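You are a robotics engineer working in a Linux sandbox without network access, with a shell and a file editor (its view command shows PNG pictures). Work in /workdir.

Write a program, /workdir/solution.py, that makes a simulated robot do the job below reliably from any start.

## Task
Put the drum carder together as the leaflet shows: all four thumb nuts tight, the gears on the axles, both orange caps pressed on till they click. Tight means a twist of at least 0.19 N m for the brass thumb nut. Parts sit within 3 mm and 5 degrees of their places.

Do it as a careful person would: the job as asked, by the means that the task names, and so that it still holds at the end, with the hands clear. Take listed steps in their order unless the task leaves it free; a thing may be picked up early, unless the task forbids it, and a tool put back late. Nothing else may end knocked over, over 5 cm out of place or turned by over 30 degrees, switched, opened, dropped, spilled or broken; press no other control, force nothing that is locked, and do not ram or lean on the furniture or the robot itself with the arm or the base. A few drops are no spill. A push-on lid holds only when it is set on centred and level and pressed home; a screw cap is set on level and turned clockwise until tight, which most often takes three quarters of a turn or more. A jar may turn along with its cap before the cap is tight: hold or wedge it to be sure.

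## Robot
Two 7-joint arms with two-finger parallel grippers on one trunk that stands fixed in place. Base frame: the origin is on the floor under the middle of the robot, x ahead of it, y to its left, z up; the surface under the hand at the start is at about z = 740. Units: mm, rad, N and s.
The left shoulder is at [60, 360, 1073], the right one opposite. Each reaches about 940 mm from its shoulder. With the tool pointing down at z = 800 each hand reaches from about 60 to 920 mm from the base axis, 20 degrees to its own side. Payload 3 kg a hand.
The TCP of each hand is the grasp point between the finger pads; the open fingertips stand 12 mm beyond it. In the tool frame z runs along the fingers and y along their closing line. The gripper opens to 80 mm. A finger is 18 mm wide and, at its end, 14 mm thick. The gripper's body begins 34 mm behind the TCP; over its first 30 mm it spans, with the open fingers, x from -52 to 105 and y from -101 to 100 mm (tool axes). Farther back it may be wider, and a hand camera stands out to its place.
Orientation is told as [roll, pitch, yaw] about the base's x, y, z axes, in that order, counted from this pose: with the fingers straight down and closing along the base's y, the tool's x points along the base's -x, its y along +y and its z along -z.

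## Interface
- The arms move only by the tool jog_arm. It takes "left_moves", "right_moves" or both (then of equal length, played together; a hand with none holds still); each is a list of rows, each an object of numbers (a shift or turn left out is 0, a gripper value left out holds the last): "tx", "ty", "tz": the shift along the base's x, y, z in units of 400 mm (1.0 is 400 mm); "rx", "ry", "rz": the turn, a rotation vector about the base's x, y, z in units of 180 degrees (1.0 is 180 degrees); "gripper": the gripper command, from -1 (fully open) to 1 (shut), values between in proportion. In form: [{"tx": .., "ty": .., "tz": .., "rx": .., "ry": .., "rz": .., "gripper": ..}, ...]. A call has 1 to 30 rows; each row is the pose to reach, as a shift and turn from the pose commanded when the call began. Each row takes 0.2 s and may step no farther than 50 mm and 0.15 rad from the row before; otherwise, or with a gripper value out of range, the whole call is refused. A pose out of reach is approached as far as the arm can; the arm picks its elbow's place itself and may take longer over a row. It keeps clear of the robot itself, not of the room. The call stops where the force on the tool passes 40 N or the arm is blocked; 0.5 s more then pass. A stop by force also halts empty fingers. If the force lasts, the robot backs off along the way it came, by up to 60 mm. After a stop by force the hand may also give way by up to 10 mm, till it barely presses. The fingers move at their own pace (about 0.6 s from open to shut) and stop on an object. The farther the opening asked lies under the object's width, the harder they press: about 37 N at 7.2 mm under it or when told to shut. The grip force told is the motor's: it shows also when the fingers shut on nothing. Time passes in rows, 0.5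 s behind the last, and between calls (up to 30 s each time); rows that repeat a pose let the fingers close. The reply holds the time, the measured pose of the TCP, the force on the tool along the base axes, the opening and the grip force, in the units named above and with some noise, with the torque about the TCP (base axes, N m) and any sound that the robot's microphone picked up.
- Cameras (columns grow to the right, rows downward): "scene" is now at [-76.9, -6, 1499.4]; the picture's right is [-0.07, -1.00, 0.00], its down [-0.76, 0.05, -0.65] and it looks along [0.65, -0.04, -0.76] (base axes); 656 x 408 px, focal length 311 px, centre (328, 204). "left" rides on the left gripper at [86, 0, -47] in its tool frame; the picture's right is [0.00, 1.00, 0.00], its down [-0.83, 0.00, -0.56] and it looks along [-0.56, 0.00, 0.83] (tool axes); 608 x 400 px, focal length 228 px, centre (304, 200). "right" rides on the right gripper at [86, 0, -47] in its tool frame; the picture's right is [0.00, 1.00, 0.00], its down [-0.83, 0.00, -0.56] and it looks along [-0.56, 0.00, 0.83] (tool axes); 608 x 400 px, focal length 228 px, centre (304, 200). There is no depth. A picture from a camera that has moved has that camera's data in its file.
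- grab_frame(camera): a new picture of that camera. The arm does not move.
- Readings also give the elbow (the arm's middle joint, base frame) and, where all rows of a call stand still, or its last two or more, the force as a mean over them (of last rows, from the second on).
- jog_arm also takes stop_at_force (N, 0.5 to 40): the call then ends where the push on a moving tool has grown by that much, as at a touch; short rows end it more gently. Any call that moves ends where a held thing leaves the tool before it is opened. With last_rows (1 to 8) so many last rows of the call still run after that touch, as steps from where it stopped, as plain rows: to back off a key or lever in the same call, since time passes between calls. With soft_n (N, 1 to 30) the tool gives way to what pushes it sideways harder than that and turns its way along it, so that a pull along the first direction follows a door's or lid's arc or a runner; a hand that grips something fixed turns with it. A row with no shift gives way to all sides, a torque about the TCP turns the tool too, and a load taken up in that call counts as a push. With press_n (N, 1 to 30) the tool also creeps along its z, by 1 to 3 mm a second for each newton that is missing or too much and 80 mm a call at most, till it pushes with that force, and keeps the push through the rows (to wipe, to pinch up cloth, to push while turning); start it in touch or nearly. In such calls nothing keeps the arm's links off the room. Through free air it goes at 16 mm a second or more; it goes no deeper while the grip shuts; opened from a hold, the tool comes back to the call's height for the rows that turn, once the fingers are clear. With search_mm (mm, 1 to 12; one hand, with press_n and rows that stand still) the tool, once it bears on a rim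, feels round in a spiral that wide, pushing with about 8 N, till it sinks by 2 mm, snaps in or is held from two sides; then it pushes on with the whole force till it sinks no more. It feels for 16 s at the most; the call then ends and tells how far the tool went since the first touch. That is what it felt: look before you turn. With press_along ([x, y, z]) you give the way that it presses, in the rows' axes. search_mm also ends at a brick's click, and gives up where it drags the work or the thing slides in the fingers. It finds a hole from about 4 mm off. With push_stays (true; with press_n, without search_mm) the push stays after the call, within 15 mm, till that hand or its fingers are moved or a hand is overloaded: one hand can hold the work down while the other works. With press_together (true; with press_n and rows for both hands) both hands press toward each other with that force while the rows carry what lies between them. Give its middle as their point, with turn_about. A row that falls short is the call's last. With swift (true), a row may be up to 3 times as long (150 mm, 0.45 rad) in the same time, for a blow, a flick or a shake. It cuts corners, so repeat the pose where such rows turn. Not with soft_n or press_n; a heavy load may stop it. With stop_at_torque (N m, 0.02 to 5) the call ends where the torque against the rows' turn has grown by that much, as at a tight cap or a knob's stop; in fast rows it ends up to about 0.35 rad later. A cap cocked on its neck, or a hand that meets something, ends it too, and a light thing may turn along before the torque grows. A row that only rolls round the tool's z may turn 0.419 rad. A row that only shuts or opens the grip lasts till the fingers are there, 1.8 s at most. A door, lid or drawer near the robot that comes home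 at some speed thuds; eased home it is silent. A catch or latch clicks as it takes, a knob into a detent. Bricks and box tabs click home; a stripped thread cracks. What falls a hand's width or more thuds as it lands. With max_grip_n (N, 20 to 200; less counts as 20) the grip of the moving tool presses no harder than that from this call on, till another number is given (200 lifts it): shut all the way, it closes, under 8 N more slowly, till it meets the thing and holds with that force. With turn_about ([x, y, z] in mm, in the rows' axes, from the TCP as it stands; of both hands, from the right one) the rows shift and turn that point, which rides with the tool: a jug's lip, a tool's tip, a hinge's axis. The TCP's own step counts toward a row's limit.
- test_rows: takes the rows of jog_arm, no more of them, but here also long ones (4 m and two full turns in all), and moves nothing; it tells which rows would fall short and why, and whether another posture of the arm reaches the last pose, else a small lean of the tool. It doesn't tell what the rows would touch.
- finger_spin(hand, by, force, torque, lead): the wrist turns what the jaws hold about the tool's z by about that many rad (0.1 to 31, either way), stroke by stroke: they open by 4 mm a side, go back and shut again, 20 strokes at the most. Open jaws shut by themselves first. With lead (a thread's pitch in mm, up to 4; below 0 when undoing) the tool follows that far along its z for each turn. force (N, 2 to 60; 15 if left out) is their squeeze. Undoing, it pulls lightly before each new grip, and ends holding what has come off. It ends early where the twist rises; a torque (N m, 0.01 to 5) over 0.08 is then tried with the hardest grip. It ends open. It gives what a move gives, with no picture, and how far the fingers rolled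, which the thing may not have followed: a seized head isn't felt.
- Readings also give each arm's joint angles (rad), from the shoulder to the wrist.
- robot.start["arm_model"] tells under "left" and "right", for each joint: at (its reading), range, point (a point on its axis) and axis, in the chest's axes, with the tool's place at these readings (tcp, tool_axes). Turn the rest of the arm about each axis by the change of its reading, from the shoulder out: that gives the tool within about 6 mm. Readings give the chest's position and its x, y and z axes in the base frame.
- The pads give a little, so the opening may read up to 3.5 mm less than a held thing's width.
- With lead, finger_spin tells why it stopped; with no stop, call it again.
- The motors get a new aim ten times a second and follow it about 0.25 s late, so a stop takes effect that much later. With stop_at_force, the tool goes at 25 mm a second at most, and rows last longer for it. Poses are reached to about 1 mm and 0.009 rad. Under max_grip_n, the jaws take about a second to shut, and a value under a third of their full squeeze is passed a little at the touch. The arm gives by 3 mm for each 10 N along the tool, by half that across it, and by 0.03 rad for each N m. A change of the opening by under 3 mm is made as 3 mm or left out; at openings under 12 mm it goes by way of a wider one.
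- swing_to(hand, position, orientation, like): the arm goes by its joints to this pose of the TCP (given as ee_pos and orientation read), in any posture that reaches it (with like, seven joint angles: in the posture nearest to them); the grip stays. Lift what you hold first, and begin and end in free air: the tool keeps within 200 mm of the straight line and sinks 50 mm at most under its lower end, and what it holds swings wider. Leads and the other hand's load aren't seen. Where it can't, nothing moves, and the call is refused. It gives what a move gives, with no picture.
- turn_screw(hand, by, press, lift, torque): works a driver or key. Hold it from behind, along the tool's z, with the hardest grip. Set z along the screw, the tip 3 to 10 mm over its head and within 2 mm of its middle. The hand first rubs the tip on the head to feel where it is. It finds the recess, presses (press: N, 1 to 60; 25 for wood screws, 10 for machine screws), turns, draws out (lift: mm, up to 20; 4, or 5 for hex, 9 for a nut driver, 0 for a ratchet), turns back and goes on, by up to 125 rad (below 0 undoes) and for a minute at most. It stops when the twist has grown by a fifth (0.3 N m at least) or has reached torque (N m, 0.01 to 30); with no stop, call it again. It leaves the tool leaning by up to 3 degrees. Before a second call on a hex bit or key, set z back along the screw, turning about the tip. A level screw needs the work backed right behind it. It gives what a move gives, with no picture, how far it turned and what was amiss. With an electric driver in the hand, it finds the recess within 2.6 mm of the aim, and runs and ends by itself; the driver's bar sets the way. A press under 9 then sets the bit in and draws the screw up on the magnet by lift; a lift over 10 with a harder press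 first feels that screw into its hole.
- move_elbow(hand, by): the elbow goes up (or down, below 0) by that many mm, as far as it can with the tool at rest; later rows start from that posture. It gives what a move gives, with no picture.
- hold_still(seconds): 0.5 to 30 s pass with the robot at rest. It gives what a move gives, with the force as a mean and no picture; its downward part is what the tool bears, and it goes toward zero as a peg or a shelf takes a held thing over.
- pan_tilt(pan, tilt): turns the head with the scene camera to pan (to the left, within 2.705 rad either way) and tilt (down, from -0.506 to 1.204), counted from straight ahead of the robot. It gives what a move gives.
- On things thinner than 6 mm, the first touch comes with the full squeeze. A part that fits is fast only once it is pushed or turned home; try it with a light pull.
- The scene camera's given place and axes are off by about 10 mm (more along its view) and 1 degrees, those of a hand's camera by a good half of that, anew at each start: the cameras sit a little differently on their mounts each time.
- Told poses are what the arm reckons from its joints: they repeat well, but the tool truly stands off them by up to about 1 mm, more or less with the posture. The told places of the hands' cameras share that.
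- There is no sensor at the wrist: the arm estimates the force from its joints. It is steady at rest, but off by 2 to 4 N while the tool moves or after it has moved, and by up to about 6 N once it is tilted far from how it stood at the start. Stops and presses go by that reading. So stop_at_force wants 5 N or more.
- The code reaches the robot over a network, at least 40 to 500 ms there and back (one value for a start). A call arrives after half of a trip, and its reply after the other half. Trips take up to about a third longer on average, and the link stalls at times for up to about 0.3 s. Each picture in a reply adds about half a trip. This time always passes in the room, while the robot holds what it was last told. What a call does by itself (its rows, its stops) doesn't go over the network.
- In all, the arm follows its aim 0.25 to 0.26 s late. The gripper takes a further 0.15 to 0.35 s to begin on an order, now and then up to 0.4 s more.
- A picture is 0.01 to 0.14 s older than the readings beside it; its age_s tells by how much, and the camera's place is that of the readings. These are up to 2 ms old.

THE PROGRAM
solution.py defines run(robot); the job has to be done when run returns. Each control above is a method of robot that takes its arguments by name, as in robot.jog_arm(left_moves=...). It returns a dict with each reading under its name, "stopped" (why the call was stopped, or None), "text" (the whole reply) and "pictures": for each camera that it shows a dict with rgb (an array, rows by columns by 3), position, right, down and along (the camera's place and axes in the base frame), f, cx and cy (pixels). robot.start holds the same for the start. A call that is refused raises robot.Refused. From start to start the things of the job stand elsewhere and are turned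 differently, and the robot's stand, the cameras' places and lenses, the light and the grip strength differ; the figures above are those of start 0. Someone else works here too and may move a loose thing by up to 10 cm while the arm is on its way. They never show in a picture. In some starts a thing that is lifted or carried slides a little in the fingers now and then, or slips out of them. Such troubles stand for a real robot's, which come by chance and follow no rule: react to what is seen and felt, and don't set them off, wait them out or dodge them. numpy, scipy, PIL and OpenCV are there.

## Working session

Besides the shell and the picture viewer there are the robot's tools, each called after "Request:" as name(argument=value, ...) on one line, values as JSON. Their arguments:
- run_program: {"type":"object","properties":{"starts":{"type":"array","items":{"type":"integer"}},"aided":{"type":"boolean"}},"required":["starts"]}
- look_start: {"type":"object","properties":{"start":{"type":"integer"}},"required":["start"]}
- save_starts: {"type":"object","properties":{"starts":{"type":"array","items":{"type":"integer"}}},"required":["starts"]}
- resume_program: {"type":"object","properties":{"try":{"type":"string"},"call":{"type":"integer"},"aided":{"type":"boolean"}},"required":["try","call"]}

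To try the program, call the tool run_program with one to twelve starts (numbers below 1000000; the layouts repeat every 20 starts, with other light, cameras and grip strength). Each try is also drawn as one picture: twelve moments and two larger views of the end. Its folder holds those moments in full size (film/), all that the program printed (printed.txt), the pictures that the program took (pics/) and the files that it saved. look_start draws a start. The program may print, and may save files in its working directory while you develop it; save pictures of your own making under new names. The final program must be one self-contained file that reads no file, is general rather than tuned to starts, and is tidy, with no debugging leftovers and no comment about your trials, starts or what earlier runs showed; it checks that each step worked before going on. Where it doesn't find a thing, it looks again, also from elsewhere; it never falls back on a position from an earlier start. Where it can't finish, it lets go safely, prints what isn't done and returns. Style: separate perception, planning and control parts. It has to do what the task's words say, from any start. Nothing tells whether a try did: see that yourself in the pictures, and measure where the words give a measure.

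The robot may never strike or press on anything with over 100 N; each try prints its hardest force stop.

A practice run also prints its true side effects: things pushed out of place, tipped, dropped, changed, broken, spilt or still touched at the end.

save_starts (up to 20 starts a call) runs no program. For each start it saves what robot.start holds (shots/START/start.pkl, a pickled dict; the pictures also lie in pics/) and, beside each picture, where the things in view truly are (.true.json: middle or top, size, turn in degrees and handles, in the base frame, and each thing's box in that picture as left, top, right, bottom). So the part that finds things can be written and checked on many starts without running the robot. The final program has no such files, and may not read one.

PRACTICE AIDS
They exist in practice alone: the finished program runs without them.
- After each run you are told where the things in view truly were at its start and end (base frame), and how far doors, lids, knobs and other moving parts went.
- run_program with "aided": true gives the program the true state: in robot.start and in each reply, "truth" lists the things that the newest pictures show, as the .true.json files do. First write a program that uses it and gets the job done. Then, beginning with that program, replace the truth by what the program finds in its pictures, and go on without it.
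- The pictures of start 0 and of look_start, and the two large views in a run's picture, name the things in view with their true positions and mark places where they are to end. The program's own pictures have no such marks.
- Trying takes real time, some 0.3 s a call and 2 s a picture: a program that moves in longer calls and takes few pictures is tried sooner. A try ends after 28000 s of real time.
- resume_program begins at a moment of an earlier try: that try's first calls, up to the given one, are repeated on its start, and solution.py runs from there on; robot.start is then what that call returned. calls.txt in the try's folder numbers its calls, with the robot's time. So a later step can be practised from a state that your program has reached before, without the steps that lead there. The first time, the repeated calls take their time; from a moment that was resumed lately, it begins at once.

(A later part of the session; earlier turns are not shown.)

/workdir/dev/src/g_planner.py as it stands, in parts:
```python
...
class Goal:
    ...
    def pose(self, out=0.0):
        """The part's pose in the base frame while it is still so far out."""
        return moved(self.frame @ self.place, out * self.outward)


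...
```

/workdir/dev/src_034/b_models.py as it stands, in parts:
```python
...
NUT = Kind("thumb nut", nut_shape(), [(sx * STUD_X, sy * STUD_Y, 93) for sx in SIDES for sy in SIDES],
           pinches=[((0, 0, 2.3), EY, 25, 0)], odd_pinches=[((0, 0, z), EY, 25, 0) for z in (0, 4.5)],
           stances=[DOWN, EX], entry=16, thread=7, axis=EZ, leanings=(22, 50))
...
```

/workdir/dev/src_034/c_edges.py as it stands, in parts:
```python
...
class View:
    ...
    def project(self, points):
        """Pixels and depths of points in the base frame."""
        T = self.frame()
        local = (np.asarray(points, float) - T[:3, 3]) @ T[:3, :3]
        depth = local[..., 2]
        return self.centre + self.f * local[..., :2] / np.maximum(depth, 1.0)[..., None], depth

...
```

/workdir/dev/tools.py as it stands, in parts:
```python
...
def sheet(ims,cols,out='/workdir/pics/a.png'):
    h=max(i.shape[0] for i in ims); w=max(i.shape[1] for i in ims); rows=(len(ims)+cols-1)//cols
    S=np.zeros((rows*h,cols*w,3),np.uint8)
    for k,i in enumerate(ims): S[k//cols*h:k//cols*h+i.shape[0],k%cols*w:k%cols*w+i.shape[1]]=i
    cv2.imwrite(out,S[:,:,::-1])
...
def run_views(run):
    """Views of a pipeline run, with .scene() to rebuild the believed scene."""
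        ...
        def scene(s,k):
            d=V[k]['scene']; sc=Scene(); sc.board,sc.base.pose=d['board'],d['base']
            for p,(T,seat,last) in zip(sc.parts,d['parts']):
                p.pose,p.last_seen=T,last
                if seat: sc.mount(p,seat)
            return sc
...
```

```bash
cd /workdir; cat dev/tools.py; cat dev/lg.sh; cat dev/ed.py; ls runs | tail -15; cat dev/src/c_edges.py
```

```text
import glob,json,pickle,os,sys
SRC=sorted(glob.glob('/workdir/dev/src/*.py'))
exec(compile(''.join(open(f).read() for f in SRC),'all','exec'),globals())
np.set_printoptions(precision=2,suppress=True,linewidth=170)
CAM0=pose((86,0,-47),nearest_rotation(np.array([[0,1,0],[-.8271,0,-.562],[-.562,0,.8271]]).T))
def old_views(run,herun='runs/005_start0'):
    he=pickle.load(open(herun+'/he.pkl','rb')); cams={}
    for c in ('left','right'): cams[c]=Camera(); cams[c].error=he[c,6]
    V={}
    for f in sorted(glob.glob(run+'/pics/*.png')):
        n,c=os.path.basename(f)[:-4].split('_')
        if c=='scene' or n=='000': continue
        d=json.load(open(f[:-4]+'.json')); d['rgb']=cv2.imread(f)[:,:,::-1].copy()
        v=View(d,cams[c]); v.name=f'{n}{c[0]}'; V[int(n)]=v
    return V
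def overlay(v,items,sc=3,pad=14,others=(),crop=True,size=None,flip=True):
    pts=[]
    for shape,T in items:
        rows=shape.edges(apply(inverse(T),v.eye)); P=apply(T,rows[:,:3]); k=v.shows(P+0.6*rows[:,6:9]@T[:3,:3].T,list(others)+[i for i in items if i[1] is not T]); pts.append(v.project(P[k])[0])
    a=np.vstack(pts) if pts else np.zeros((0,2))
    lo,hi=(np.maximum(a.min(0)-pad,0).astype(int),np.minimum(a.max(0)+pad,v.size).astype(int)) if crop and len(a) else (np.zeros(2,int),v.size)
    im=v.rgb[lo[1]:hi[1],lo[0]:hi[0]]
    if size: sc=min(size[0]/im.shape[1],size[1]/im.shape[0])
    im=cv2.resize(im,None,fx=sc,fy=sc,interpolation=cv2.INTER_CUBIC); im=(255*(im/255.)**0.8).astype(np.uint8)
    for k,p in enumerate(pts):
        for q in (p-lo+.5)*sc-.5: cv2.circle(im,tuple(np.round(q*8).astype(int)),int(8*min(1.2,0.4*sc)),[(0,255,255),(255,0,255),(255,255,0),(0,255,0)][k%4],-1,cv2.LINE_AA,3)
    if flip: im=im[::-1,::-1].copy()
    cv2.putText(im,str(getattr(v,'name','')),(3,12),0,.45,(255,255,0),1)
    return im
def sheet(ims,cols,out='/workdir/pics/a.png'):
    h=max(i.shape[0] for i in ims); w=max(i.shape[1] for i in ims); rows=(len(ims)+cols-1)//cols
    S=np.zeros((rows*h,cols*w,3),np.uint8)
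    for k,i in enumerate(ims): S[k//cols*h:k//cols*h+i.shape[0],k%cols*w:k%cols*w+i.shape[1]]=i
    cv2.imwrite(out,S[:,:,::-1])
def show(T):
    return f"{np.round(T[:3,3],2)} zyx {np.round(Rotation.from_matrix(T[:3,:3]).as_euler('ZYX',degrees=True),2)}"
def fit_dims(make,D,items,others=()):
    """items: list of (T, views). Gauss-Newton over poses and dimensions."""
    D=dict(D); keys=list(D); Ts=[T for T,_ in items]
    for it,reach in enumerate((4,3,2,2,2,2)):
        sh=make(D); J=[];r=[];w=[]
        for n,(_,views) in enumerate(items):
            T=Ts[n]=fit_edges(sh,Ts[n],views,others,reaches=(reach,)).pose
            for v in views:
                s=EdgeSearch(v,sh,T,others,reach)
                if not len(s.local): continue
                away,wt,ch=s.misfit(T,max(.7,reach*.35)); eye=apply(inverse(T),v.eye); Jd=np.zeros((len(away),len(keys)))
                from scipy.spatial import cKDTree
                for k,key in enumerate(keys):
                    e=make({**D,key:D[key]+0.01}).edges(eye)[:,:3]; d,i=cKDTree(e).query(s.local); dl=np.where((d<0.03)[:,None],e[i]-s.local,0)/0.01
                    Jd[:,k]=((dl@T[:3,:3].T)*ch[:,:3]).sum(1)
                Jp=np.zeros((len(away),6*len(items))); Jp[:,6*n:6*n+6]=ch
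                J.append(np.hstack([Jd,Jp])); r.append(away); w.append(wt)
        J=np.vstack(J);r=np.concatenate(r);w=np.concatenate(w)
        H=(J*w[:,None]).T@J+np.diag(np.r_[np.ones(len(keys))*.5,np.tile([.01,.01,.01,100,100,100],len(items))]); x=np.linalg.solve(H,(J*w[:,None]).T@r)
        for k,key in enumerate(keys): D[key]+=x[k]
        Ts=[twisted(T,x[len(keys)+6*n:][:6]) for n,T in enumerate(Ts)]
    sd=np.sqrt(np.diag(np.linalg.inv(H)))
    print('  '.join(f'{k}={D[k]:.2f}({sd[i]:.2f})' for i,k in enumerate(keys)),'score %.2f'%(w.mean()/.8))
    return D,Ts
K0=pose((640,-160,0))@turn(EZ,-108)
def exp_views(run):
    V=[]
    for f in sorted(glob.glob(run+'/v*.pkl')):
        d=pickle.load(open(f,'rb')); c=Camera(); c.error=d['err']; v=View(d['p'],c,d['tool'],d['width']); v.name=f"{len(V)}{d['hand'][0]}"; V.append(v)
    return V
def survey(s,cal=True):
    run=glob.glob(f'/workdir/runs/022_start{s}')[0]; cams={c:Camera() for c in ('left','right')}; V=[]
    for f in sorted(glob.glob(run+'/pics/*.png')):
        n,c=os.path.basename(f)[:-4].split('_')
        if c=='scene' or n=='000': continue
        d=json.load(open(f[:-4]+'.json')); d['rgb']=cv2.imread(f)[:,:,::-1].copy()
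        v=View(d,cams[c]); v.name=f'{s}:{len(V)}{c[0]}'; v.side=c; V.append(v)
    if cal:
        p=run+'/he2.pkl'
        if not os.path.exists(p):
            for c in cams: calibrate(cams[c],[v for v in V if v.side==c])
            pickle.dump({c:cams[c].error for c in cams},open(p,'wb'))
        for c,e in pickle.load(open(p,'rb')).items(): cams[c].error=e
    return V
import re
def truths(s):
    blk=open('/workdir/truths.txt').read().split('== ')[1+s%20].splitlines()[1:]; out=[]
    for l in blk:
        m=re.match(r'\s*(.*?) \[(.*?)\] \[(.*?)\] (\S+) (\S+)',l)
        if m: out.append((m[1],np.array(eval(m[2])),float(m[4]),float(m[5])))
    return out
def kit(s):
    w=[p for n,p,_,_ in truths(s) if 'white' in n][0]; return shift(*np.round((w-[440,-131,799])/50)*50)@K0
STARTS=[102,104,105,106,108,109,110,113,116,117]
def tw(A,B):
    t=twist_between(A,B); return np.r_[t[:3],np.degrees(t[3:])]
def kk(u,v,z,yaw=0): return shift(u,v,z)@turn(EZ,yaw)
SH=dict(base=base_shape(),wall0=wall_shape(),wall1=wall_shape(),rail0=rail_shape(),rail1=rail_shape(),guard=cross_bar_shape('red',Box((7,28),(-25,25),(-5,0),'red')),brush=cross_bar_shape('wood',Box((-14,-7),(-23,23),(-4,3),'black')),
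  large=drum_shape(40.1,'red'),small=drum_shape(14.1,'blue'),white=gear_shape(44.8,'white'),black=gear_shape(23.6,'black',crank_solids()),cap0=cap_shape(),cap1=cap_shape())
PK=dict(base=kk(-17.3,0,767.5),wall0=kk(-303.4,-8,781,90),wall1=kk(-257.4,-8,781,90),rail0=kk(-212.3,-8,761,90),rail1=kk(-172.2,-8,761,90),guard=kk(-222,-199,759),brush=kk(-154.2,-199,759),
  large=kk(194.7,36,797),small=kk(224.3,-148.2,777),white=kk(34.3,-198.5,799.3),black=kk(134.1,-198.8,799.2),cap0=kk(-250.8,-124.8,755.3),cap1=kk(-200.9,-125,755.3))
def reaches_of(s):
    st=pickle.load(open(f'/workdir/shots/{s%20}/start.pkl','rb')); chest=pose(st["chest position"], nearest_rotation(np.array(st["chest axes"]).T))
    return {c:Reach(st['arm_model'][c],chest) for c in ('left','right')}
def true_scene(s):
    sc=Scene(); K=kit(s); sc.board=K@shift(-36.5,-.5,747); sc.base.pose=sc.board@BASE.racks[0]
    for kind in STEPS:
        ps=[p for p in sc.parts if p.kind is kind]
        for p,r in zip(ps,kind.racks): p.pose=sc.board@r
        if not kind.racks:
            for p,(n,c,y,t) in zip(ps,[t for t in truths(s) if kind.name in t[0]]):
                if kind is CHUTE and t>30: R=turn(EZ,y)@turn(EY,t)
                else: R=turn(K[:3,0],t)@turn(EZ,y)
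                p.pose=shift(*c)@R@shift(*-kind.shape.centre)
    return sc
def tdesc(T,F):
    l,y=lean_and_yaw(inverse(F)@T); return f"{np.round((inverse(F)@T)[:3,3]).astype(int)} y{y:.0f} l{np.degrees(l[:2]).round().astype(int)}"
def run_views(run):
    """Views of a pipeline run, with .scene() to rebuild the believed scene."""
    run='/workdir/runs/'+run; V=[]; f=open(run+'/views.pkl','rb')
    while True:
        try: d=pickle.load(f)
        except EOFError: break
        V.append(d)
    PICS=sorted([p for p in glob.glob(run+'/pics/*.png') if not os.path.basename(p).startswith('000')],key=lambda p:int(os.path.basename(p).split('_')[0]))
    PICS=PICS[len(PICS)-len(V):]
    class Lazy:
        data=V
        def __len__(s): return len(V)
        @functools.lru_cache(None)
        def view(s,k):
            d=V[k]; p=PICS[k][:-4]
            j=json.load(open(p+'.json')); j['rgb']=cv2.imread(p+'.png')[:,:,::-1].copy()
            c=Camera(); c.error=next((e['err'] for e in V[k:] if e['side']==d['side'] and np.abs(e['err']).sum()>0),d['err'])
            v=View(j,c,d['width']); v.name=f"{k}{d['side'][0]}"
            if d['load']: v.carried=[(KINDS[d['load'][0]].shape, v.tool@d['load'][1])]
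            return v
        def __getitem__(s,k): return [s.view(i) for i in range(len(V))[k]] if isinstance(k,slice) else s.view(k)
        def scene(s,k):
            d=V[k]['scene']; sc=Scene(); sc.board,sc.base.pose=d['board'],d['base']
            for p,(T,seat,last) in zip(sc.parts,d['parts']):
                p.pose,p.last_seen=T,last
                if seat: sc.mount(p,seat)
            return sc
    return Lazy()
KINDS={k.name:k for k in STEPS+[BASE]}
def plain(v,sc=1):
    im=(255*(v.rgb/255.)**0.8).astype(np.uint8)[::-1,::-1].copy(); im=cv2.resize(im,None,fx=sc,fy=sc,interpolation=cv2.INTER_CUBIC); cv2.putText(im,str(v.name),(3,12),0,.45,(255,255,0),1); return im
#!/bin/sh
# compact log view: lg.sh run from to [extra grep -v pattern]
sed -n "${2:-1},${3:-9999}p" runs/$1/log.txt | grep -v -E "carder True|stopped in row . \((left|right) hand\): it sank${4:+|$4}" | sed -e 's/np.float64//g' -e 's/  */ /g' -e 's/\[ /[/g' -e 's/ \]/]/g' | cut -c1-${W:-150}
import sys
def edit(path, *pairs):
    s=open('/workdir/dev/'+path).read()
    for a,b in zip(pairs[::2],pairs[1::2]):
        if isinstance(a,tuple):   # (start, end): replace from start up to (not including) end
            assert s.count(a[0])==1,('start',s.count(a[0]),a[0]); i=s.index(a[0]); j=len(s) if a[1] is None else s.index(a[1],i+1); s=s[:i]+b+s[j:]
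        else:
            assert s.count(a)==1,(s.count(a),a); s=s.replace(a,b)
    open('/workdir/dev/'+path,'w').write(s)
033_start110
033_start203
033_start204
033_start211
033_start217
034_start301
034_start308
034_start309
034_start311
034_start312
034_start313
034_start314
034_start315
034_start318
034_start319


# =====================================================================================
# Perception: cameras
# =====================================================================================

CAMERA_MOUNT = shift(86, 0, -47) @ turn(EZ, 90) @ turn(EX, -34.2)
PALM_FACE = Shape([Box((-21, 21), (-101, 101), (-36, -34))], grain=300.0)


def slipped(error):
    return twisted(np.eye(4), error)


class Camera:
    """How a camera truly sits, as a shift and turn from its told place, in its own axes."""

    def __init__(self):
        self.error = np.zeros(6)

    @property
    def error(self):
        return self._error

    @error.setter
    def error(self, error):
        self._error, self.slip = error, slipped(error)


class View:
    """One picture, with the place of its camera and of the hand that carries it."""

    def __init__(self, picture, camera, width=80.0):
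        self.rgb = np.asarray(picture["rgb"], np.uint8)
        self.told = pose(picture["position"], nearest_rotation(
            np.column_stack([picture["right"], picture["down"], picture["along"]])))
        self.f, self.centre = float(picture["f"]), np.array([picture["cx"], picture["cy"]]) - 0.5
        self.size = np.array(self.rgb.shape[1::-1])
        self.camera, self.tool, self.width = camera, self.told @ inverse(CAMERA_MOUNT), width
        self.carried, self.cache = [], {}

    def from_hand(self):
        """The same picture with the tool frame for its base frame."""
        view = copy.copy(self)
        view.told, view.tool, view.carried = CAMERA_MOUNT, np.eye(4), []
        return view

    def frame(self, error=None):
        return self.told @ (self.camera.slip if error is None else slipped(error))

    @property
    def eye(self):
        return self.frame()[:3, 3]

    def project(self, points):
        """Pixels and depths of points in the base frame."""
        T = self.frame()
        local = (np.asarray(points, float) - T[:3, 3]) @ T[:3, :3]
        depth = local[..., 2]
        return self.centre + self.f * local[..., :2] / np.maximum(depth, 1.0)[..., None], depth

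    def rays(self, pixels, error=None):
        flat = (np.asarray(pixels, float) - self.centre) / self.f
        return unit(np.concatenate([flat, np.ones_like(flat[..., :1])], -1) @ self.frame(error)[:3, :3].T)

    def at_height(self, pixels, z):
        rays = self.rays(pixels)
        return self.eye + rays * ((z - self.eye[2]) / np.minimum(rays[..., 2], -1e-3))[..., None]

    def contains(self, pixels, depth, margin=3):
        return (depth > 20) & ((pixels >= margin) & (pixels < self.size - 1 - margin)).all(-1)

    def remembered(self, name, make):
        if name not in self.cache:
            self.cache[name] = make()
        return self.cache[name]

    @property
    def tones(self):
        """Brightness and two colour differences, lightly smoothed, for finding edges."""
        def make():
            root = np.sqrt(self.rgb.astype(np.float32) + 12)
            r, g, b = cv2.split(root * (10 / np.median(root)))
            return cv2.merge([cv2.GaussianBlur((r + g + b) / 3, (0, 0), 0.5),
                              cv2.GaussianBlur(r - g, (0, 0), 0.7), cv2.GaussianBlur((r + g) / 2 - b, (0, 0), 0.7) * 0.7])
        return self.remembered("tones", make)

    def covered(self, things):
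        """True where the picture shows one of the things, given as pairs of shape and pose."""
        mask = np.zeros(self.rgb.shape[:2], np.uint8)
        for shape, T in things:
            for solid in shape.solids:
                pixels, depth = self.project(apply(T, solid.hull(300.0)))
                if depth.max() > 0 and np.abs(pixels).max() < 1e5:
                    cv2.fillConvexPoly(mask, cv2.convexHull(np.round(pixels).astype(np.int32)), 1)
        return cv2.dilate(mask, np.ones((7, 7), np.uint8)) > 0

    @property
    def own_hand(self):
        """True where the picture shows the fingers or the gripper's body."""
        hand = [finger_shape(round(self.width)), PALM_FACE]
        return self.remembered("hand", lambda: self.covered([] if self.tool is None else [(s, self.tool) for s in hand]))

    def shows(self, points, others=()):
        """Which points lie in the picture, hidden neither by the hand nor by the others."""
        pixels, depth = self.project(points)
        shown = self.contains(pixels, depth)
        columns, rows = np.round(pixels[shown]).astype(int).T
        shown[shown] = ~self.own_hand[rows, columns]
        eye = self.eye
        for shape, T in others:
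            if shown.any():
                back = inverse(T)
                shown[shown] = ~shape.blocks(apply(back, points[shown]), apply(back, eye))
        return shown


def sample(image, pixels):
    flat = pixels.reshape(-1, 2).astype(np.float32)
    padded = np.resize(flat, (-(-len(flat) // 256) * 256, 2)).reshape(-1, 256, 2)
    values = cv2.remap(image, padded[..., 0], padded[..., 1], cv2.INTER_LINEAR, borderMode=cv2.BORDER_REPLICATE)
    return values.reshape((-1,) + image.shape[2:])[:len(flat)].reshape(pixels.shape[:-1] + image.shape[2:])


# =====================================================================================
# Perception: fitting a shape to the edges in the pictures
# =====================================================================================

class EdgeSearch:
    """The picture's edges that lie near a shape's edges, searched across each of them."""
    PEAKS, STRIDE, FAINT = 4, 0.5, 0.14

    def __init__(self, view, shape, T, others, reach):
        rows = shape.edges(apply(inverse(T), view.eye))
        points = apply(T, rows[:, :3])
        lifted = points + 0.6 * rows[:, 6:9] @ T[:3, :3].T
        pixels, _ = view.project(points)
        along = view.project(points + 0.5 * rows[:, 3:6] @ T[:3, :3].T)[0] - pixels
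        others = list(others) + [load for load in view.carried if load[0] is not shape]
        keep = view.shows(lifted, others) & (np.linalg.norm(along, axis=1) > 0.08)
        self.view, self.local, self.pixels = view, rows[keep, :3], pixels[keep]
        if not keep.any():
            return
        along = unit(along[keep])
        self.across = np.column_stack([-along[:, 1], along[:, 0]])
        steps = np.arange(-reach - 1.5, reach + 1.6, self.STRIDE)
        grid = (self.pixels[:, None, None] + steps[:, None, None] * self.across[:, None, None]
                + np.array([-1.6, -0.8, 0, 0.8, 1.6])[:, None] * along[:, None, None])
        profile = sample(view.tones, grid).mean(2)
        slope = np.linalg.norm(profile[:, 3:] - profile[:, :-3], axis=2) / (3 * self.STRIDE)
        left, middle, right = slope[:, :-2], slope[:, 1:-1], slope[:, 2:]
        places = (steps[2:-3] + self.STRIDE / 2
                  + self.STRIDE * np.clip(0.5 * (right - left) / np.maximum(2 * middle - left - right, 1e-6), -1, 1))
        height = np.where((middle >= left) & (middle > right), middle, 0)
        best = np.argsort(-height, 1)[:, :self.PEAKS]
        height = np.take_along_axis(height, best, 1)
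        self.places = np.take_along_axis(places, best, 1)
        self.strength = height ** 2 / (height ** 2 + self.FAINT ** 2) * np.sqrt(height / (height[:, :1] + 1e-6))

    def misfit(self, T, blur, local=None):
        """Distance of each sample to its likely edge, its weight, and its derivative by a twist of T."""
        points = apply(T, self.local if local is None else local)
        pixels, depth = self.view.project(points)
        away = self.places - ((pixels - self.pixels) * self.across).sum(1)[:, None]
        belief = self.strength * np.exp(-0.5 * (away / blur) ** 2)
        total = belief.sum(1)
        flat = (pixels - self.view.centre) / self.view.f
        push = np.column_stack([self.across, -(self.across * flat).sum(1)]) * (self.view.f / depth)[:, None]
        push = push @ self.view.frame()[:3, :3].T
        return ((belief * away).sum(1) / (total + 1e-9), total / (total + 0.25),
                np.hstack([push, np.cross(points - T[:3, 3], push)]))


@dataclass
class Fit:
    pose: np.ndarray
    score: float
    count: int
    spread: np.ndarray


def fit_edges(shape, start, views, others=(), slack=(5, 5, 5, 5, 5, 5), reaches=(5, 3, 2), expected=None,
              axes=np.eye(3), pivot=None):
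    """The pose near start at which the shape's edges match the pictures best.

    slack is how far the pose may lie from the expected one: mm along the axes and degrees about them,
    at the pivot or else the shape's origin. The score is the share of the edges that were found."""
    lever = np.eye(6)
    lever[3:, :3] = np.cross(np.eye(3), np.zeros(3) if pivot is None else pivot - start[:3, 3])
    axes = lever @ np.kron(np.eye(2), axes)
    stiffness = axes @ np.diag(1 / (np.array(slack, float) * np.r_[1, 1, 1, np.radians([1, 1, 1])]) ** 2) @ axes.T
    expected = start if expected is None else expected
    T, searches, normal = start, [], stiffness
    for reach in reaches:
        searches = [s for s in (EdgeSearch(v, shape, T, others, reach) for v in views) if len(s.local)]
        if not searches:
            return Fit(start, 0.0, 0, np.array(slack, float))
        for blur in np.geomspace(0.6 * reach, max(0.3 * reach, 0.7), 5):
            away, weight, change = (np.concatenate(x) for x in zip(*(s.misfit(T, blur) for s in searches)))
            weighted = change * weight[:, None]
            normal = weighted.T @ change + stiffness
            T = twisted(T, np.linalg.solve(normal, weighted.T @ away + stiffness @ twist_between(T, expected)))
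    weight = np.concatenate([s.misfit(T, 0.7)[1] for s in searches])
    doubt = np.sqrt(np.diag(axes.T @ np.linalg.inv(normal) @ axes))
    return Fit(T, float(weight.mean() / 0.8), len(weight), np.r_[doubt[:3], np.degrees(doubt[3:])])
```

```bash
cd /workdir; tail -n 45 runs/034_start301/log.txt | cut -c1-200; cat runs/034_start301/printed.txt | tail -5; ls runs/034_start301
```

```text
 1476.2 #811      swing_to None right [436.7, -16.3, 989.9] [0.37, -0.01, 0.37, 2.31, 0.0, 0.84, 1.05] [0.74, -0.01, 0.0, 2.3, 0.0, 0.85, 1.06]
 1485.0 #819     search thumb nut True cpu 5
 1485.0 #819    found [  58.8 -146.2    9.2    6.4   44.1    0. ] cpu 5
 1485.0 #819  == thumb nut
 1485.0 #819    planner cpu 16 False
 1485.0 #819  !! SETBACK in advance : no way is found to take the thumb nut
 1485.0 #819  == thumb nut
 1485.0 #819  FIND AGAIN thumb nut [493.5 -35.  757.1]
 1512.0 #821      swing_to None right [436.4, -16.1, 989.8] [0.36, -0.01, 0.38, 2.31, 0.0, 0.84, 1.05] [0.74, -0.01, 0.0, 2.3, 0.0, 0.85, 1.06]
 1520.8 #829     search thumb nut True cpu 5
 1520.8 #829    found [  60.3 -146.4    8.3    3.2  -24.8    0. ] cpu 5
 1520.8 #829  == thumb nut
 1520.8 #829    planner cpu 21 False
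 1520.8 #829  !! SETBACK in advance : no way is found to take the thumb nut
 1520.8 #829  == thumb nut
 1520.8 #829  FIND AGAIN thumb nut [492.8 -36.4 756.2]
 1552.8 #831      swing_to None right [435.7, -17.6, 989.8] [0.33, -0.01, 0.41, 2.31, 0.0, 0.85, 1.05] [0.74, -0.01, 0.0, 2.31, 0.0, 0.85, 1.06]
 1561.5 #839     search thumb nut True cpu 5
 1561.5 #839    found [  62.6 -144.1    9.7    5.9   31.1   -0. ] cpu 5
 1561.5 #839  == thumb nut
 1561.5 #839    planner cpu 27 False
 1561.5 #839  !! SETBACK in advance : no way is found to take the thumb nut
 1561.5 #839  == thumb nut
 1561.5 #839  FIND AGAIN thumb nut [494.3 -39.3 757.7]
 1597.7 #841      swing_to None right [437.3, -20.1, 989.8] [0.31, -0.02, 0.43, 2.31, 0.0, 0.85, 1.05] [0.73, -0.01, 0.0, 2.31, 0.0, 0.84, 1.06]
 1606.5 #849     search thumb nut True cpu 5
 1606.5 #849    found [  59.8 -146.8   12.   -41.    79.3    0. ] cpu 5
 1606.5 #849  == thumb nut
 1606.5 #849    planner cpu 15 False
 1606.5 #849  !! SETBACK in advance : no way is found to take the thumb nut
 1606.5 #849  == thumb nut
 1606.5 #849  FIND AGAIN thumb nut [492.6 -35.8 759.9]
 1632.7 #851      swing_to None right [435.0, -17.4, 990.2] [0.32, -0.01, 0.42, 2.31, 0.0, 0.85, 1.05] [0.74, -0.01, 0.0, 2.31, 0.0, 0.85, 1.06]
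 1641.5 #859     search thumb nut True cpu 5
 1641.5 #859    found [  64.  -144.6   10.2    0.     0.    -0. ] cpu 6
 1641.5 #859  == thumb nut
 1641.5 #859    planner cpu 171 False
 1641.5 #859  !! SETBACK in advance : no way is found to take the thumb nut
 1641.5 #859  == thumb nut
 1641.5 #859  FIND AGAIN thumb nut [493.4 -40.5 758.2]
 1677.6 #861      swing_to None right [436.5, -21.8, 989.7] [0.34, -0.02, 0.4, 2.32, 0.01, 0.84, 1.05] [0.73, -0.02, 0.0, 2.32, 0.0, 0.84, 1.06]
 1686.4 #869     search thumb nut True cpu 5
 1686.4 #869    found [  59.8 -148.     9.6  -49.2   33.3   -0. ] cpu 5
 1696.1 #871      swing_to None right [359.8, -395.3, 1120.0] [-0.11, -0.83, -0.0, 2.66, -0.0, 1.31, -0.11] [-0.12, -0.83, 0.0, 2.67, 0.0, 1.31, -0.12]
 1696.1 #871  END
Stopped: no way is found to take the thumb nut.
Not on the carder: thumb nut, crank gear, white gear, axle cap, axle cap.
calls.txt
film
film.png
log.txt
pics
printed.txt
solution.py
views.pkl
```

```bash
cd /workdir; grep -n "thumb nut" runs/034_start301/log.txt | head -50 | cut -c1-220; cat > /tmp/v1.py <<'E'
exec(open('/workdir/dev/tools.py').read())
V=run_views('034_start301'); print(len(V))
n=len(V)
sc=V.scene(n-1)
p=[p for p in sc.parts if p.kind is NUT and not p.seat][0]
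print(p.pose,p.last_seen)
T=pose((493,-38,758))
ims=[]
for v in V[n-5:n]:
    px,_=v.project(T[:3,3]); x,y=px.astype(int); im=v.rgb[max(0,y-45):y+45,max(0,x-60):x+60]
    im=cv2.resize(im,None,fx=4,fy=4,interpolation=cv2.INTER_CUBIC)[::-1,::-1]; ims.append((255*(im/255.)**0.8).astype(np.uint8))
sheet(ims,3)
E
python /tmp/v1.py
```

```text
22:   45.6 #36      search thumb nut True cpu 7
24:   45.6 #36   PLAN thumb nut right pick [  21 -151   15] y80 l[-10   2] o41 | put [ -71 -219   18] y140 l[-6 -8] short 0.0 bs None SPARE 
33:  114.0 #69   PLAN thumb nut right pick [  66 -141   16] y-60 l[-9 -5] o41 | put [ -36 -189   18] y-40 l[-6 -8] short 0.0 bs None SPARE 
35:  127.2 #75      search thumb nut True cpu 1
37:  127.2 #75   !! SETBACK in take : the thumb nut is not where it was
222:  739.3 #511  == thumb nut
223:  739.3 #511  PLAN thumb nut right pick [ -69 -220   15] y-50 l[0 0] o41 | put [-76 -34 108] y-150 l[0 0] short 0.0 bs None seat 
240:  793.0 #544  == thumb nut
255:  950.1 #601  MOUNTED thumb nut (-76.0, -34.0, 93)
256:  950.1 #601  == thumb nut
257:  950.1 #601  PLAN thumb nut right pick [ -34 -258   13] y90 l[0 0] o41 | put [ 76 -34 108] y-170 l[0 0] short 0.0 bs None seat 
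268:  991.3 #634  == thumb nut
285: 1155.2 #693  MOUNTED thumb nut (76.0, -34.0, 93)
286: 1155.2 #693  == thumb nut
287: 1155.2 #693  PLAN thumb nut left pick [-181 -313   10] y-80 l[-10  -2] o41 | put [-77  33 111] y60 l[ 9 -5] short 0.0 bs None seat 
299: 1194.4 #725  == thumb nut
311: 1340.6 #778  MOUNTED thumb nut (-76.0, 34.0, 93)
312: 1340.6 #778  == thumb nut
314: 1340.6 #778  !! SETBACK in advance : no way is found to take the thumb nut
315: 1340.6 #778  == thumb nut
316: 1340.6 #778  FIND AGAIN thumb nut [488.6 -39.6 753.6]
319: 1363.7 #789     search thumb nut True cpu 5
321: 1363.7 #789  == thumb nut
323: 1363.7 #789  !! SETBACK in advance : no way is found to take the thumb nut
324: 1363.7 #789  == thumb nut
325: 1363.7 #789  FIND AGAIN thumb nut [492.9 -36.2 757.1]
327: 1408.8 #799     search thumb nut True cpu 5
329: 1408.8 #799  == thumb nut
331: 1408.8 #799  !! SETBACK in advance : no way is found to take the thumb nut
332: 1408.8 #799  == thumb nut
333: 1408.8 #799  FIND AGAIN thumb nut [493.4 -37.3 758.5]
335: 1450.0 #809     search thumb nut True cpu 5
337: 1450.0 #809  == thumb nut
339: 1450.0 #809  !! SETBACK in advance : no way is found to take the thumb nut
340: 1450.0 #809  == thumb nut
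341: 1450.0 #809  FIND AGAIN thumb nut [493.7 -35.  755.7]
343: 1485.0 #819     search thumb nut True cpu 5
345: 1485.0 #819  == thumb nut
347: 1485.0 #819  !! SETBACK in advance : no way is found to take the thumb nut
348: 1485.0 #819  == thumb nut
349: 1485.0 #819  FIND AGAIN thumb nut [493.5 -35.  757.1]
351: 1520.8 #829     search thumb nut True cpu 5
353: 1520.8 #829  == thumb nut
355: 1520.8 #829  !! SETBACK in advance : no way is found to take the thumb nut
356: 1520.8 #829  == thumb nut
357: 1520.8 #829  FIND AGAIN thumb nut [492.8 -36.4 756.2]
359: 1561.5 #839     search thumb nut True cpu 5
361: 1561.5 #839  == thumb nut
363: 1561.5 #839  !! SETBACK in advance : no way is found to take the thumb nut
364: 1561.5 #839  == thumb nut
246
None [493.35 -40.49 758.18]
```

View /workdir/pics/a.png

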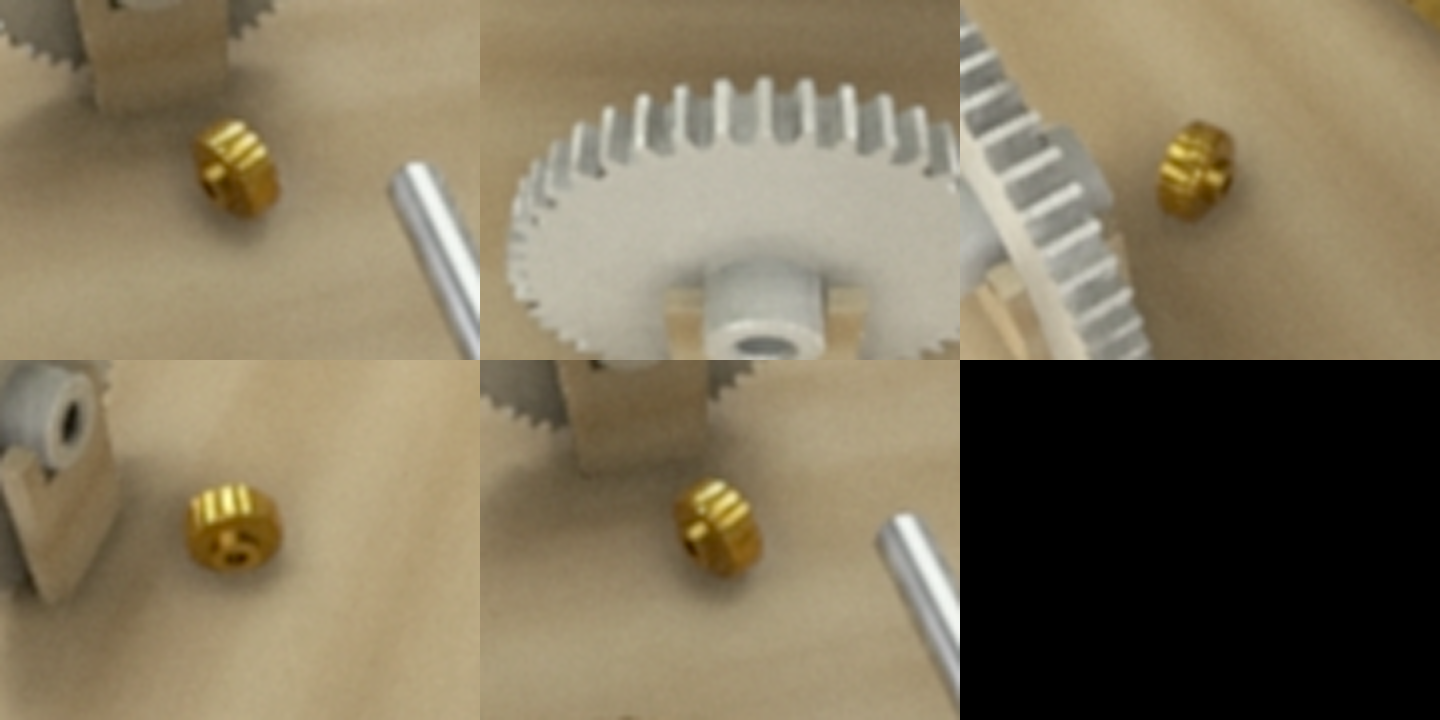

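```bash
cd /workdir; sed -n 18,45p runs/034_start301/log.txt | cut -c1-200; sed -n '/== 1$/,/== 2$/p' truths.txt | head -30; grep -n "^== " truths.txt | head -3; cat dev/src/e_finding.py
```

```text
   43.0 #33       swing_to None left [480.2, 120.3, 989.4] [0.58, -0.03, -0.16, 2.32, 0.4, 0.99, 1.05] [0.42, -0.03, 0.0, 2.32, 0.4, 0.99, 1.04]
   45.6 #35       swing_to None left [470.6, 220.5, 990.0] [0.34, 0.13, -0.01, 2.08, -0.0, 1.54, -0.02] [0.33, 0.13, 0.0, 2.08, -0.01, 1.54, -0.01]
   45.6 #36   calibrate True [-6.  -2.3 -5.2] [-0.2  0.1  0.1] cpu 1
   45.6 #36      search feed chute True cpu 10
   45.6 #36      search thumb nut True cpu 7
   45.6 #36   stock True cpu 21 [ 650.7  -24.9  747.9   -0.    -0.  -108.2] []
   45.6 #36   PLAN thumb nut right pick [  21 -151   15] y80 l[-10   2] o41 | put [ -71 -219   18] y140 l[-6 -8] short 0.0 bs None SPARE 
   76.5 #37       swing_to None left [359.9, 395.1, 1119.9] [-0.11, -0.83, -0.0, 2.67, -0.0, 1.31, -0.11] [-0.12, -0.83, 0.0, 2.66, 0.0, 1.31, -0.12]
   79.2 #38       swing_to None right [518.3, -40.6, 989.5] [0.55, 0.17, 0.01, 2.06, 0.18, 1.01, 0.96] [0.57, 0.17, 0.0, 2.06, 0.18, 1.01, 0.96]
   82.5 #42      follow [ 0.1 -1.   1.8  0.  -0.  -0. ] r0.85 v 17
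   84.1 #44      follow [-0.   0.1  0.1  0.   0.   0. ] r0.85 v 18
   88.8 #46      grip 25.1 err [ 0.   0.2 -0.4 -0.   0.   0.2]
  105.2 #60      lined up [-0.2 -0.2 12.1  0.1 -0.1  0.1] F [ 0.8  0.7 -2.1]
  107.3 #61      letting go [-0.3 -0.8 -0.6  0.1 -0.1  0.1] F [ 2.4 -1.3 -0.1]
  114.0 #69      follow [-0.6 -0.5 -0.8  0.  -0.  -0. ] r0.87 v 25
  114.0 #69   PLAN thumb nut right pick [  66 -141   16] y-60 l[-9 -5] o41 | put [ -36 -189   18] y-40 l[-6 -8] short 0.0 bs None SPARE 
  124.0 #71       swing_to None right [487.4, -0.6, 989.7] [0.62, 0.2, 0.06, 2.0, 0.08, 1.09, -2.71] [0.68, 0.2, 0.0, 2.0, 0.09, 1.1, -2.72]
  127.2 #75      search thumb nut True cpu 1
  127.2 #75      follow [ -6.3   4.7   0.6 -33.6  38.2  -0. ] r0.56 v 27
  127.2 #75   !! SETBACK in take : the thumb nut is not where it was
  127.2 #75   == side wall
  127.2 #75   PLAN side wall left pick [-269   -8   56] y90 l[-5  0] o30 | put [  0 -34  55] y-0 l[0 5] short 0.0 bs None seat 
  141.9 #77       swing_to None right [359.9, -395.1, 1120.1] [-0.11, -0.83, -0.0, 2.66, -0.0, 1.31, -0.12] [-0.12, -0.83, 0.0, 2.67, 0.0, 1.31, -0.12]
  145.2 #78       swing_to None left [742.0, 275.1, 989.9] [0.11, 0.55, 0.03, 1.47, -0.03, 1.2, -0.18] [0.13, 0.55, 0.0, 1.47, -0.02, 1.2, -0.18]
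  148.4 #82      follow [-0.5  0.2  1.4 -0.  -0.1  0.1] r0.88 v 29
  150.0 #84      follow [-0.1 -0.1 -0.1  0.   0.  -0.1] r0.89 v 30
  154.7 #86      grip 13.8 err [-0.2 -0.   0.2 -0.   0.1 -0. ]
  163.8 #94      carder True [-0.8 -0.8  0.3 -0. ] s0.84 v 33 
1:== 0 [645.3, 235.0, 997.5] [630.6, -243.8, 1032.1] [-0.068, 0.862] [0.0, 0.1, 1073.1] [311, 228, 228]
18:== 1 [431.0, 295.9, 1054.5] [666.4, -182.0, 1064.4] [-0.033, 0.852] [-0.0, -0.1, 1072.8] [282, 228, 228]
35:== 2 [516.1, 182.2, 1069.8] [498.6, -169.1, 991.2] [-0.187, 0.915] [0.1, -0.0, 1072.9] [320, 228, 228]


# =====================================================================================
# Perception: finding a thing anywhere on the table by its colours and edges
# =====================================================================================

# Middle and spread of log(red / green), log(green / blue) and log(brightness / the picture's median).
COLOURS = {
    "red": ((0.85, 0.14, -0.4), (0.33, 0.15, 0.8)), "green": ((-0.45, 0.29, -0.6), (0.22, 0.15, 0.7)),
    "blue": ((-0.12, -0.37, -0.5), (0.15, 0.2, 0.7)), "brass": ((0.23, 0.95, -0.2), (0.12, 0.27, 0.9)),
    "orange": ((0.52, 0.75, -0.1), (0.12, 0.27, 0.7)), "walnut": ((0.3, 0.38, -0.9), (0.13, 0.17, 0.45)),
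    "wood": ((0.19, 0.32, 0.05), (0.1, 0.12, 0.5)), "black": ((0.05, 0.1, -1.2), (0.15, 0.2, 0.55)),
    "white": ((0.04, 0.13, 0.15), (0.09, 0.12, 0.5)), "steel": ((0.0, 0.04, 0.1), (0.08, 0.1, 0.7))}


def likeness(view, colour, pixels):
    """How well the picture matches a colour at the pixels, between 0 and 1."""
    def make():
        r, g, b = cv2.split(cv2.GaussianBlur(view.rgb.astype(np.float32), (0, 0), 1.0) + 8)
        tints = np.log(cv2.merge([r / g, g / b, (r + g + b) / np.median(r + g + b)]))
        middle, width = np.array(COLOURS[colour], np.float32)
        return np.round(255 / (1 + (((tints - middle) / width) ** 2).sum(-1) ** 2 / 5)).astype(np.uint8)
    return sample(view.remembered(colour, make), pixels) / np.float32(255)


def edge_field(view):
    """The direction of the edges near each pixel, as the cosine and sine of its double angle."""
    dx, dy = (cv2.Sobel(view.tones, -1, *order, scale=1 / 8) for order in ((1, 0), (0, 1)))
    field = cv2.merge([(dy * dy - dx * dx).sum(-1), -2 * (dx * dy).sum(-1)])
    field /= np.linalg.norm(field, axis=-1, keepdims=True) + 2 * EdgeSearch.FAINT ** 2
    return 2 * cv2.GaussianBlur(field, (0, 0), 1.8)


def coloured_points(shape, step):
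    """Points on the shape's outer faces, with their normals and the names of their colours."""
    points, normals, names = [], [], []
    for solid in shape.solids:
        if solid.colour:
            p, n = solid.surface(step)
            outer = np.min([s.distance(p + 0.6 * n) for s in shape.solids], 0) > 0
            points, normals, names = points + [p[outer]], normals + [n[outer]], names + [solid.colour] * outer.sum()
    return np.vstack(points), np.vstack(normals), np.array(names)


def colour_match(shape, T, views, others=()):
    """How well the pictures show the shape's colours at this pose, each colour counting alike."""
    points, normals, names = coloured_points(shape, shape.radius / 8)
    points, normals = apply(T, points + 0.6 * normals), normals @ T[:3, :3].T
    matches = {}
    for view in views:
        seen = (unit(view.eye - points) * normals).sum(1) > 0.3
        seen[seen] = view.shows(points[seen], list(others) + [(shape, T)] + [c for c in view.carried if c[0] is not shape])
        for name in set(names[seen]):
            pixels = view.project(points[seen & (names == name)])[0]
            matches.setdefault(name, []).extend(likeness(view, name, pixels))
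    return float(np.mean([np.mean(m) for m in matches.values()])) if matches else 0.0


def thinned(count, most):
    return np.random.default_rng(0).permutation(count)[:most]


def even_choice(names, allowed, most):
    """Indices of allowed points, as many of each colour."""
    groups = [np.flatnonzero(allowed & (names == name)) for name in sorted(set(names))]
    return np.concatenate([group[thinned(len(group), most // len(groups))] for group in groups])


class Volume:
    """What the pictures say of each cell in a block of space: its colours and the edges through it."""
    CELL = 4.0
    PAIRS = np.triu_indices(3)

    def __init__(self, views, low, high, colours, known=()):
        self.low = np.array(low, float)
        xs, ys, zs = (np.arange(a, b + self.CELL, self.CELL) for a, b in zip(low, high))
        self.size = np.array([len(xs), len(ys), len(zs)])
        self.channel = {name: 6 + k for k, name in enumerate(colours)}
        self.layers = np.zeros((len(zs), 6 + len(colours), len(xs), len(ys)), np.float32)
        hidden = [view.own_hand | view.covered(list(known) + view.carried) for view in views]
        for layer, z in zip(self.layers, zs):
            cells = np.stack(np.meshgrid(xs, ys, z, indexing="ij"), -1).reshape(-1, 3)
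            sums, seen = layer.reshape(len(layer), -1), np.full(len(cells), 0.7, np.float32)
            for view, mask in zip(views, hidden):
                pixels, depth = view.project(cells)
                inside = np.flatnonzero(view.contains(pixels, depth) & (depth < 520))
                columns, rows = np.round(pixels[inside]).astype(int).T
                inside = inside[~mask[rows, columns]]
                if len(inside):
                    sums[:6, inside] += self.edge_forms(view, pixels[inside])
                    for name, channel in self.channel.items():
                        sums[channel, inside] += likeness(view, name, pixels[inside])
                    seen[inside] += 1
            sums /= seen

    def edge_forms(self, view, pixels):
        """Quadratic forms that tell how well an edge along a direction in space fits the picture."""
        cosine, sine = sample(view.remembered("field", lambda: edge_field(view)), pixels).T
        x, y = ((pixels - view.centre) / view.f).astype(np.float32).T
        right, down, along = view.frame()[:3, :3].T.astype(np.float32)[..., None]
        a, b = (right - x * along) / np.sqrt(1 + x * x), (down - y * along) / np.sqrt(1 + y * y)
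        i, j = self.PAIRS
        return cosine * (a[i] * a[j] - b[i] * b[j]) + sine * (a[i] * b[j] + b[i] * a[j])

    def form_of(self, tangents):
        i, j = self.PAIRS
        return (tangents[..., i] * tangents[..., j] * np.where(i == j, 1, 2)).astype(np.float32)

    def window(self, channel, point, margin):
        x, y, z = np.round((point - [0, 0, self.low[2]]) / self.CELL).astype(int)
        return self.layers[np.clip(z, 0, self.size[2] - 1), channel, margin + x:self.size[0] - margin + x,
                           margin + y:self.size[1] - margin + y]

    def matches(self, shape, rest, most):
        """The likeliest poses of a shape that lies like rest, at any place and heading: (score, pose)."""
        eyes = [apply(inverse(rest), rest[:3, 3] + [x, y, 400]) for x, y in ((0, 0), (250, 0), (-250, 0), (0, 250), (0, -250))]
        edges = np.vstack([shape.edges(eye) for eye in eyes])
        edges = edges[thinned(len(edges), 50)]
        points, normals, names = coloured_points(shape, shape.radius / 12)
        chosen = even_choice(names, normals @ rest[2, :3] > -0.1, 30)
        reach = np.linalg.norm(apply(rest, np.vstack([edges[:, :3], points[chosen]]))[:, :2], axis=1).max()
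        margin = int(reach / self.CELL) + 1
        poses = [turn(EZ, yaw) @ rest for yaw in np.degrees(spread(2 * np.pi, 1.5 * self.CELL / reach))]
        scores = np.zeros((len(poses), *(self.size[:2] - 2 * margin)), np.float32)
        for score, T in zip(scores, poses):
            for point, form in zip(apply(T, edges[:, :3]), self.form_of(edges[:, 3:6] @ T[:3, :3].T)):
                score += np.einsum("k,kxy->xy", form * (2 / len(edges)), self.window(slice(6), point, margin))
            for point, name in zip(apply(T, points[chosen]), names[chosen]):
                score += self.window(self.channel[name], point, margin) / len(chosen)
        peaks = np.argwhere(scores == maximum_filter(scores, (5, 5, 5), mode="wrap"))
        peaks = peaks[np.argsort(-scores[tuple(peaks.T)])[:most]]
        return [(scores[k, x, y], moved(poses[k], np.r_[self.low[:2] + self.CELL * (margin + np.array([x, y])), 0]))
                for k, x, y in peaks]

    def judge(self, shape):
        """A function that scores the shape at many rotations and places of its centre, seen from above."""
        eyes = [shape.centre + 400 * unit(corner) for corner in itertools.product(SIDES, repeat=3)]
        edges = np.vstack([shape.edges(eye) for eye in eyes])
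        edges = edges[thinned(len(edges), 80)].astype(np.float32)
        points, normals, names = coloured_points(shape, shape.radius / 12)
        chosen = even_choice(names, names != "", 48)
        channels = [self.channel[name] for name in names[chosen]]

        def scores(rotations, centres):
            def turned(vectors):
                return np.asarray(vectors, np.float32) @ rotations.transpose(0, 2, 1)

            def cells(own_points):
                places = (turned(own_points - shape.centre) + (centres - self.low)[:, None]) / self.CELL
                return np.moveaxis(np.clip(np.round(places).astype(int), 0, self.size - 1), -1, 0)

            def upper_mean(values, outward):
                upper = rotations[:, 2] @ outward.T > -0.2
                return (values * upper).sum(1) / (upper.sum(1) + 1)

            x, y, z = cells(edges[:, :3])
            along = (self.layers[z, :6, x, y] * self.form_of(turned(edges[:, 3:6]))).sum(-1)
            x, y, z = cells(points[chosen])
            return 2 * upper_mean(along, edges[:, 6:9]) + upper_mean(self.layers[z, channels, x, y], normals[chosen])

        return scores

    def tumbles(self, shape, ground):
        """The likeliest poses of a shape that may lie any way round, by narrowing down random ones: (score, pose)."""
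        random, scores = np.random.default_rng(0), self.judge(shape)
        corners = shape.points[ConvexHull(shape.points).vertices] - shape.centre
        corners = corners[thinned(len(corners), 40)]

        def best(rotations, centres, most, most_together):
            centres[:, 2] = np.maximum(centres[:, 2], ground - (rotations[:, 2] @ corners.T).min(1))
            score = np.concatenate([scores(rotations[k:k + 4000].astype(np.float32), centres[k:k + 4000])
                                    for k in range(0, len(centres), 4000)])
            kept, crowd = [], collections.Counter()
            for k in np.argsort(-score)[:40 * most]:
                place = tuple(centres[k] // 20)
                crowd[place] += 1
                kept += [k] * (crowd[place] <= most_together and len(kept) < most)
            return rotations[kept], centres[kept], score[kept]

        count = self.size.prod() // 3
        rotations, centres, score = best(Rotation.random(count, random_state=0).as_matrix(),
                                         self.low + random.random((count, 3)) * self.size * self.CELL, 1500, 60)
        for radians, mm in zip((1.5, 1.0, 0.5, 0.3, 0.2, 0.12, 0.08, 0.05, 0.03), np.geomspace(8, 1, 9)):
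            parents = np.tile(np.arange(len(centres)), 20)
            sway = random.normal(size=(2, len(parents), 3)) * (np.arange(len(parents)) >= len(centres))[:, None]
            rotations, centres, score = best(Rotation.from_rotvec(radians * sway[0]).as_matrix() @ rotations[parents],
                                             centres[parents] + mm * sway[1], 800, 60)
        return [(s, pose(centre - R @ shape.centre, R)) for s, R, centre in zip(score, rotations, centres)]
```

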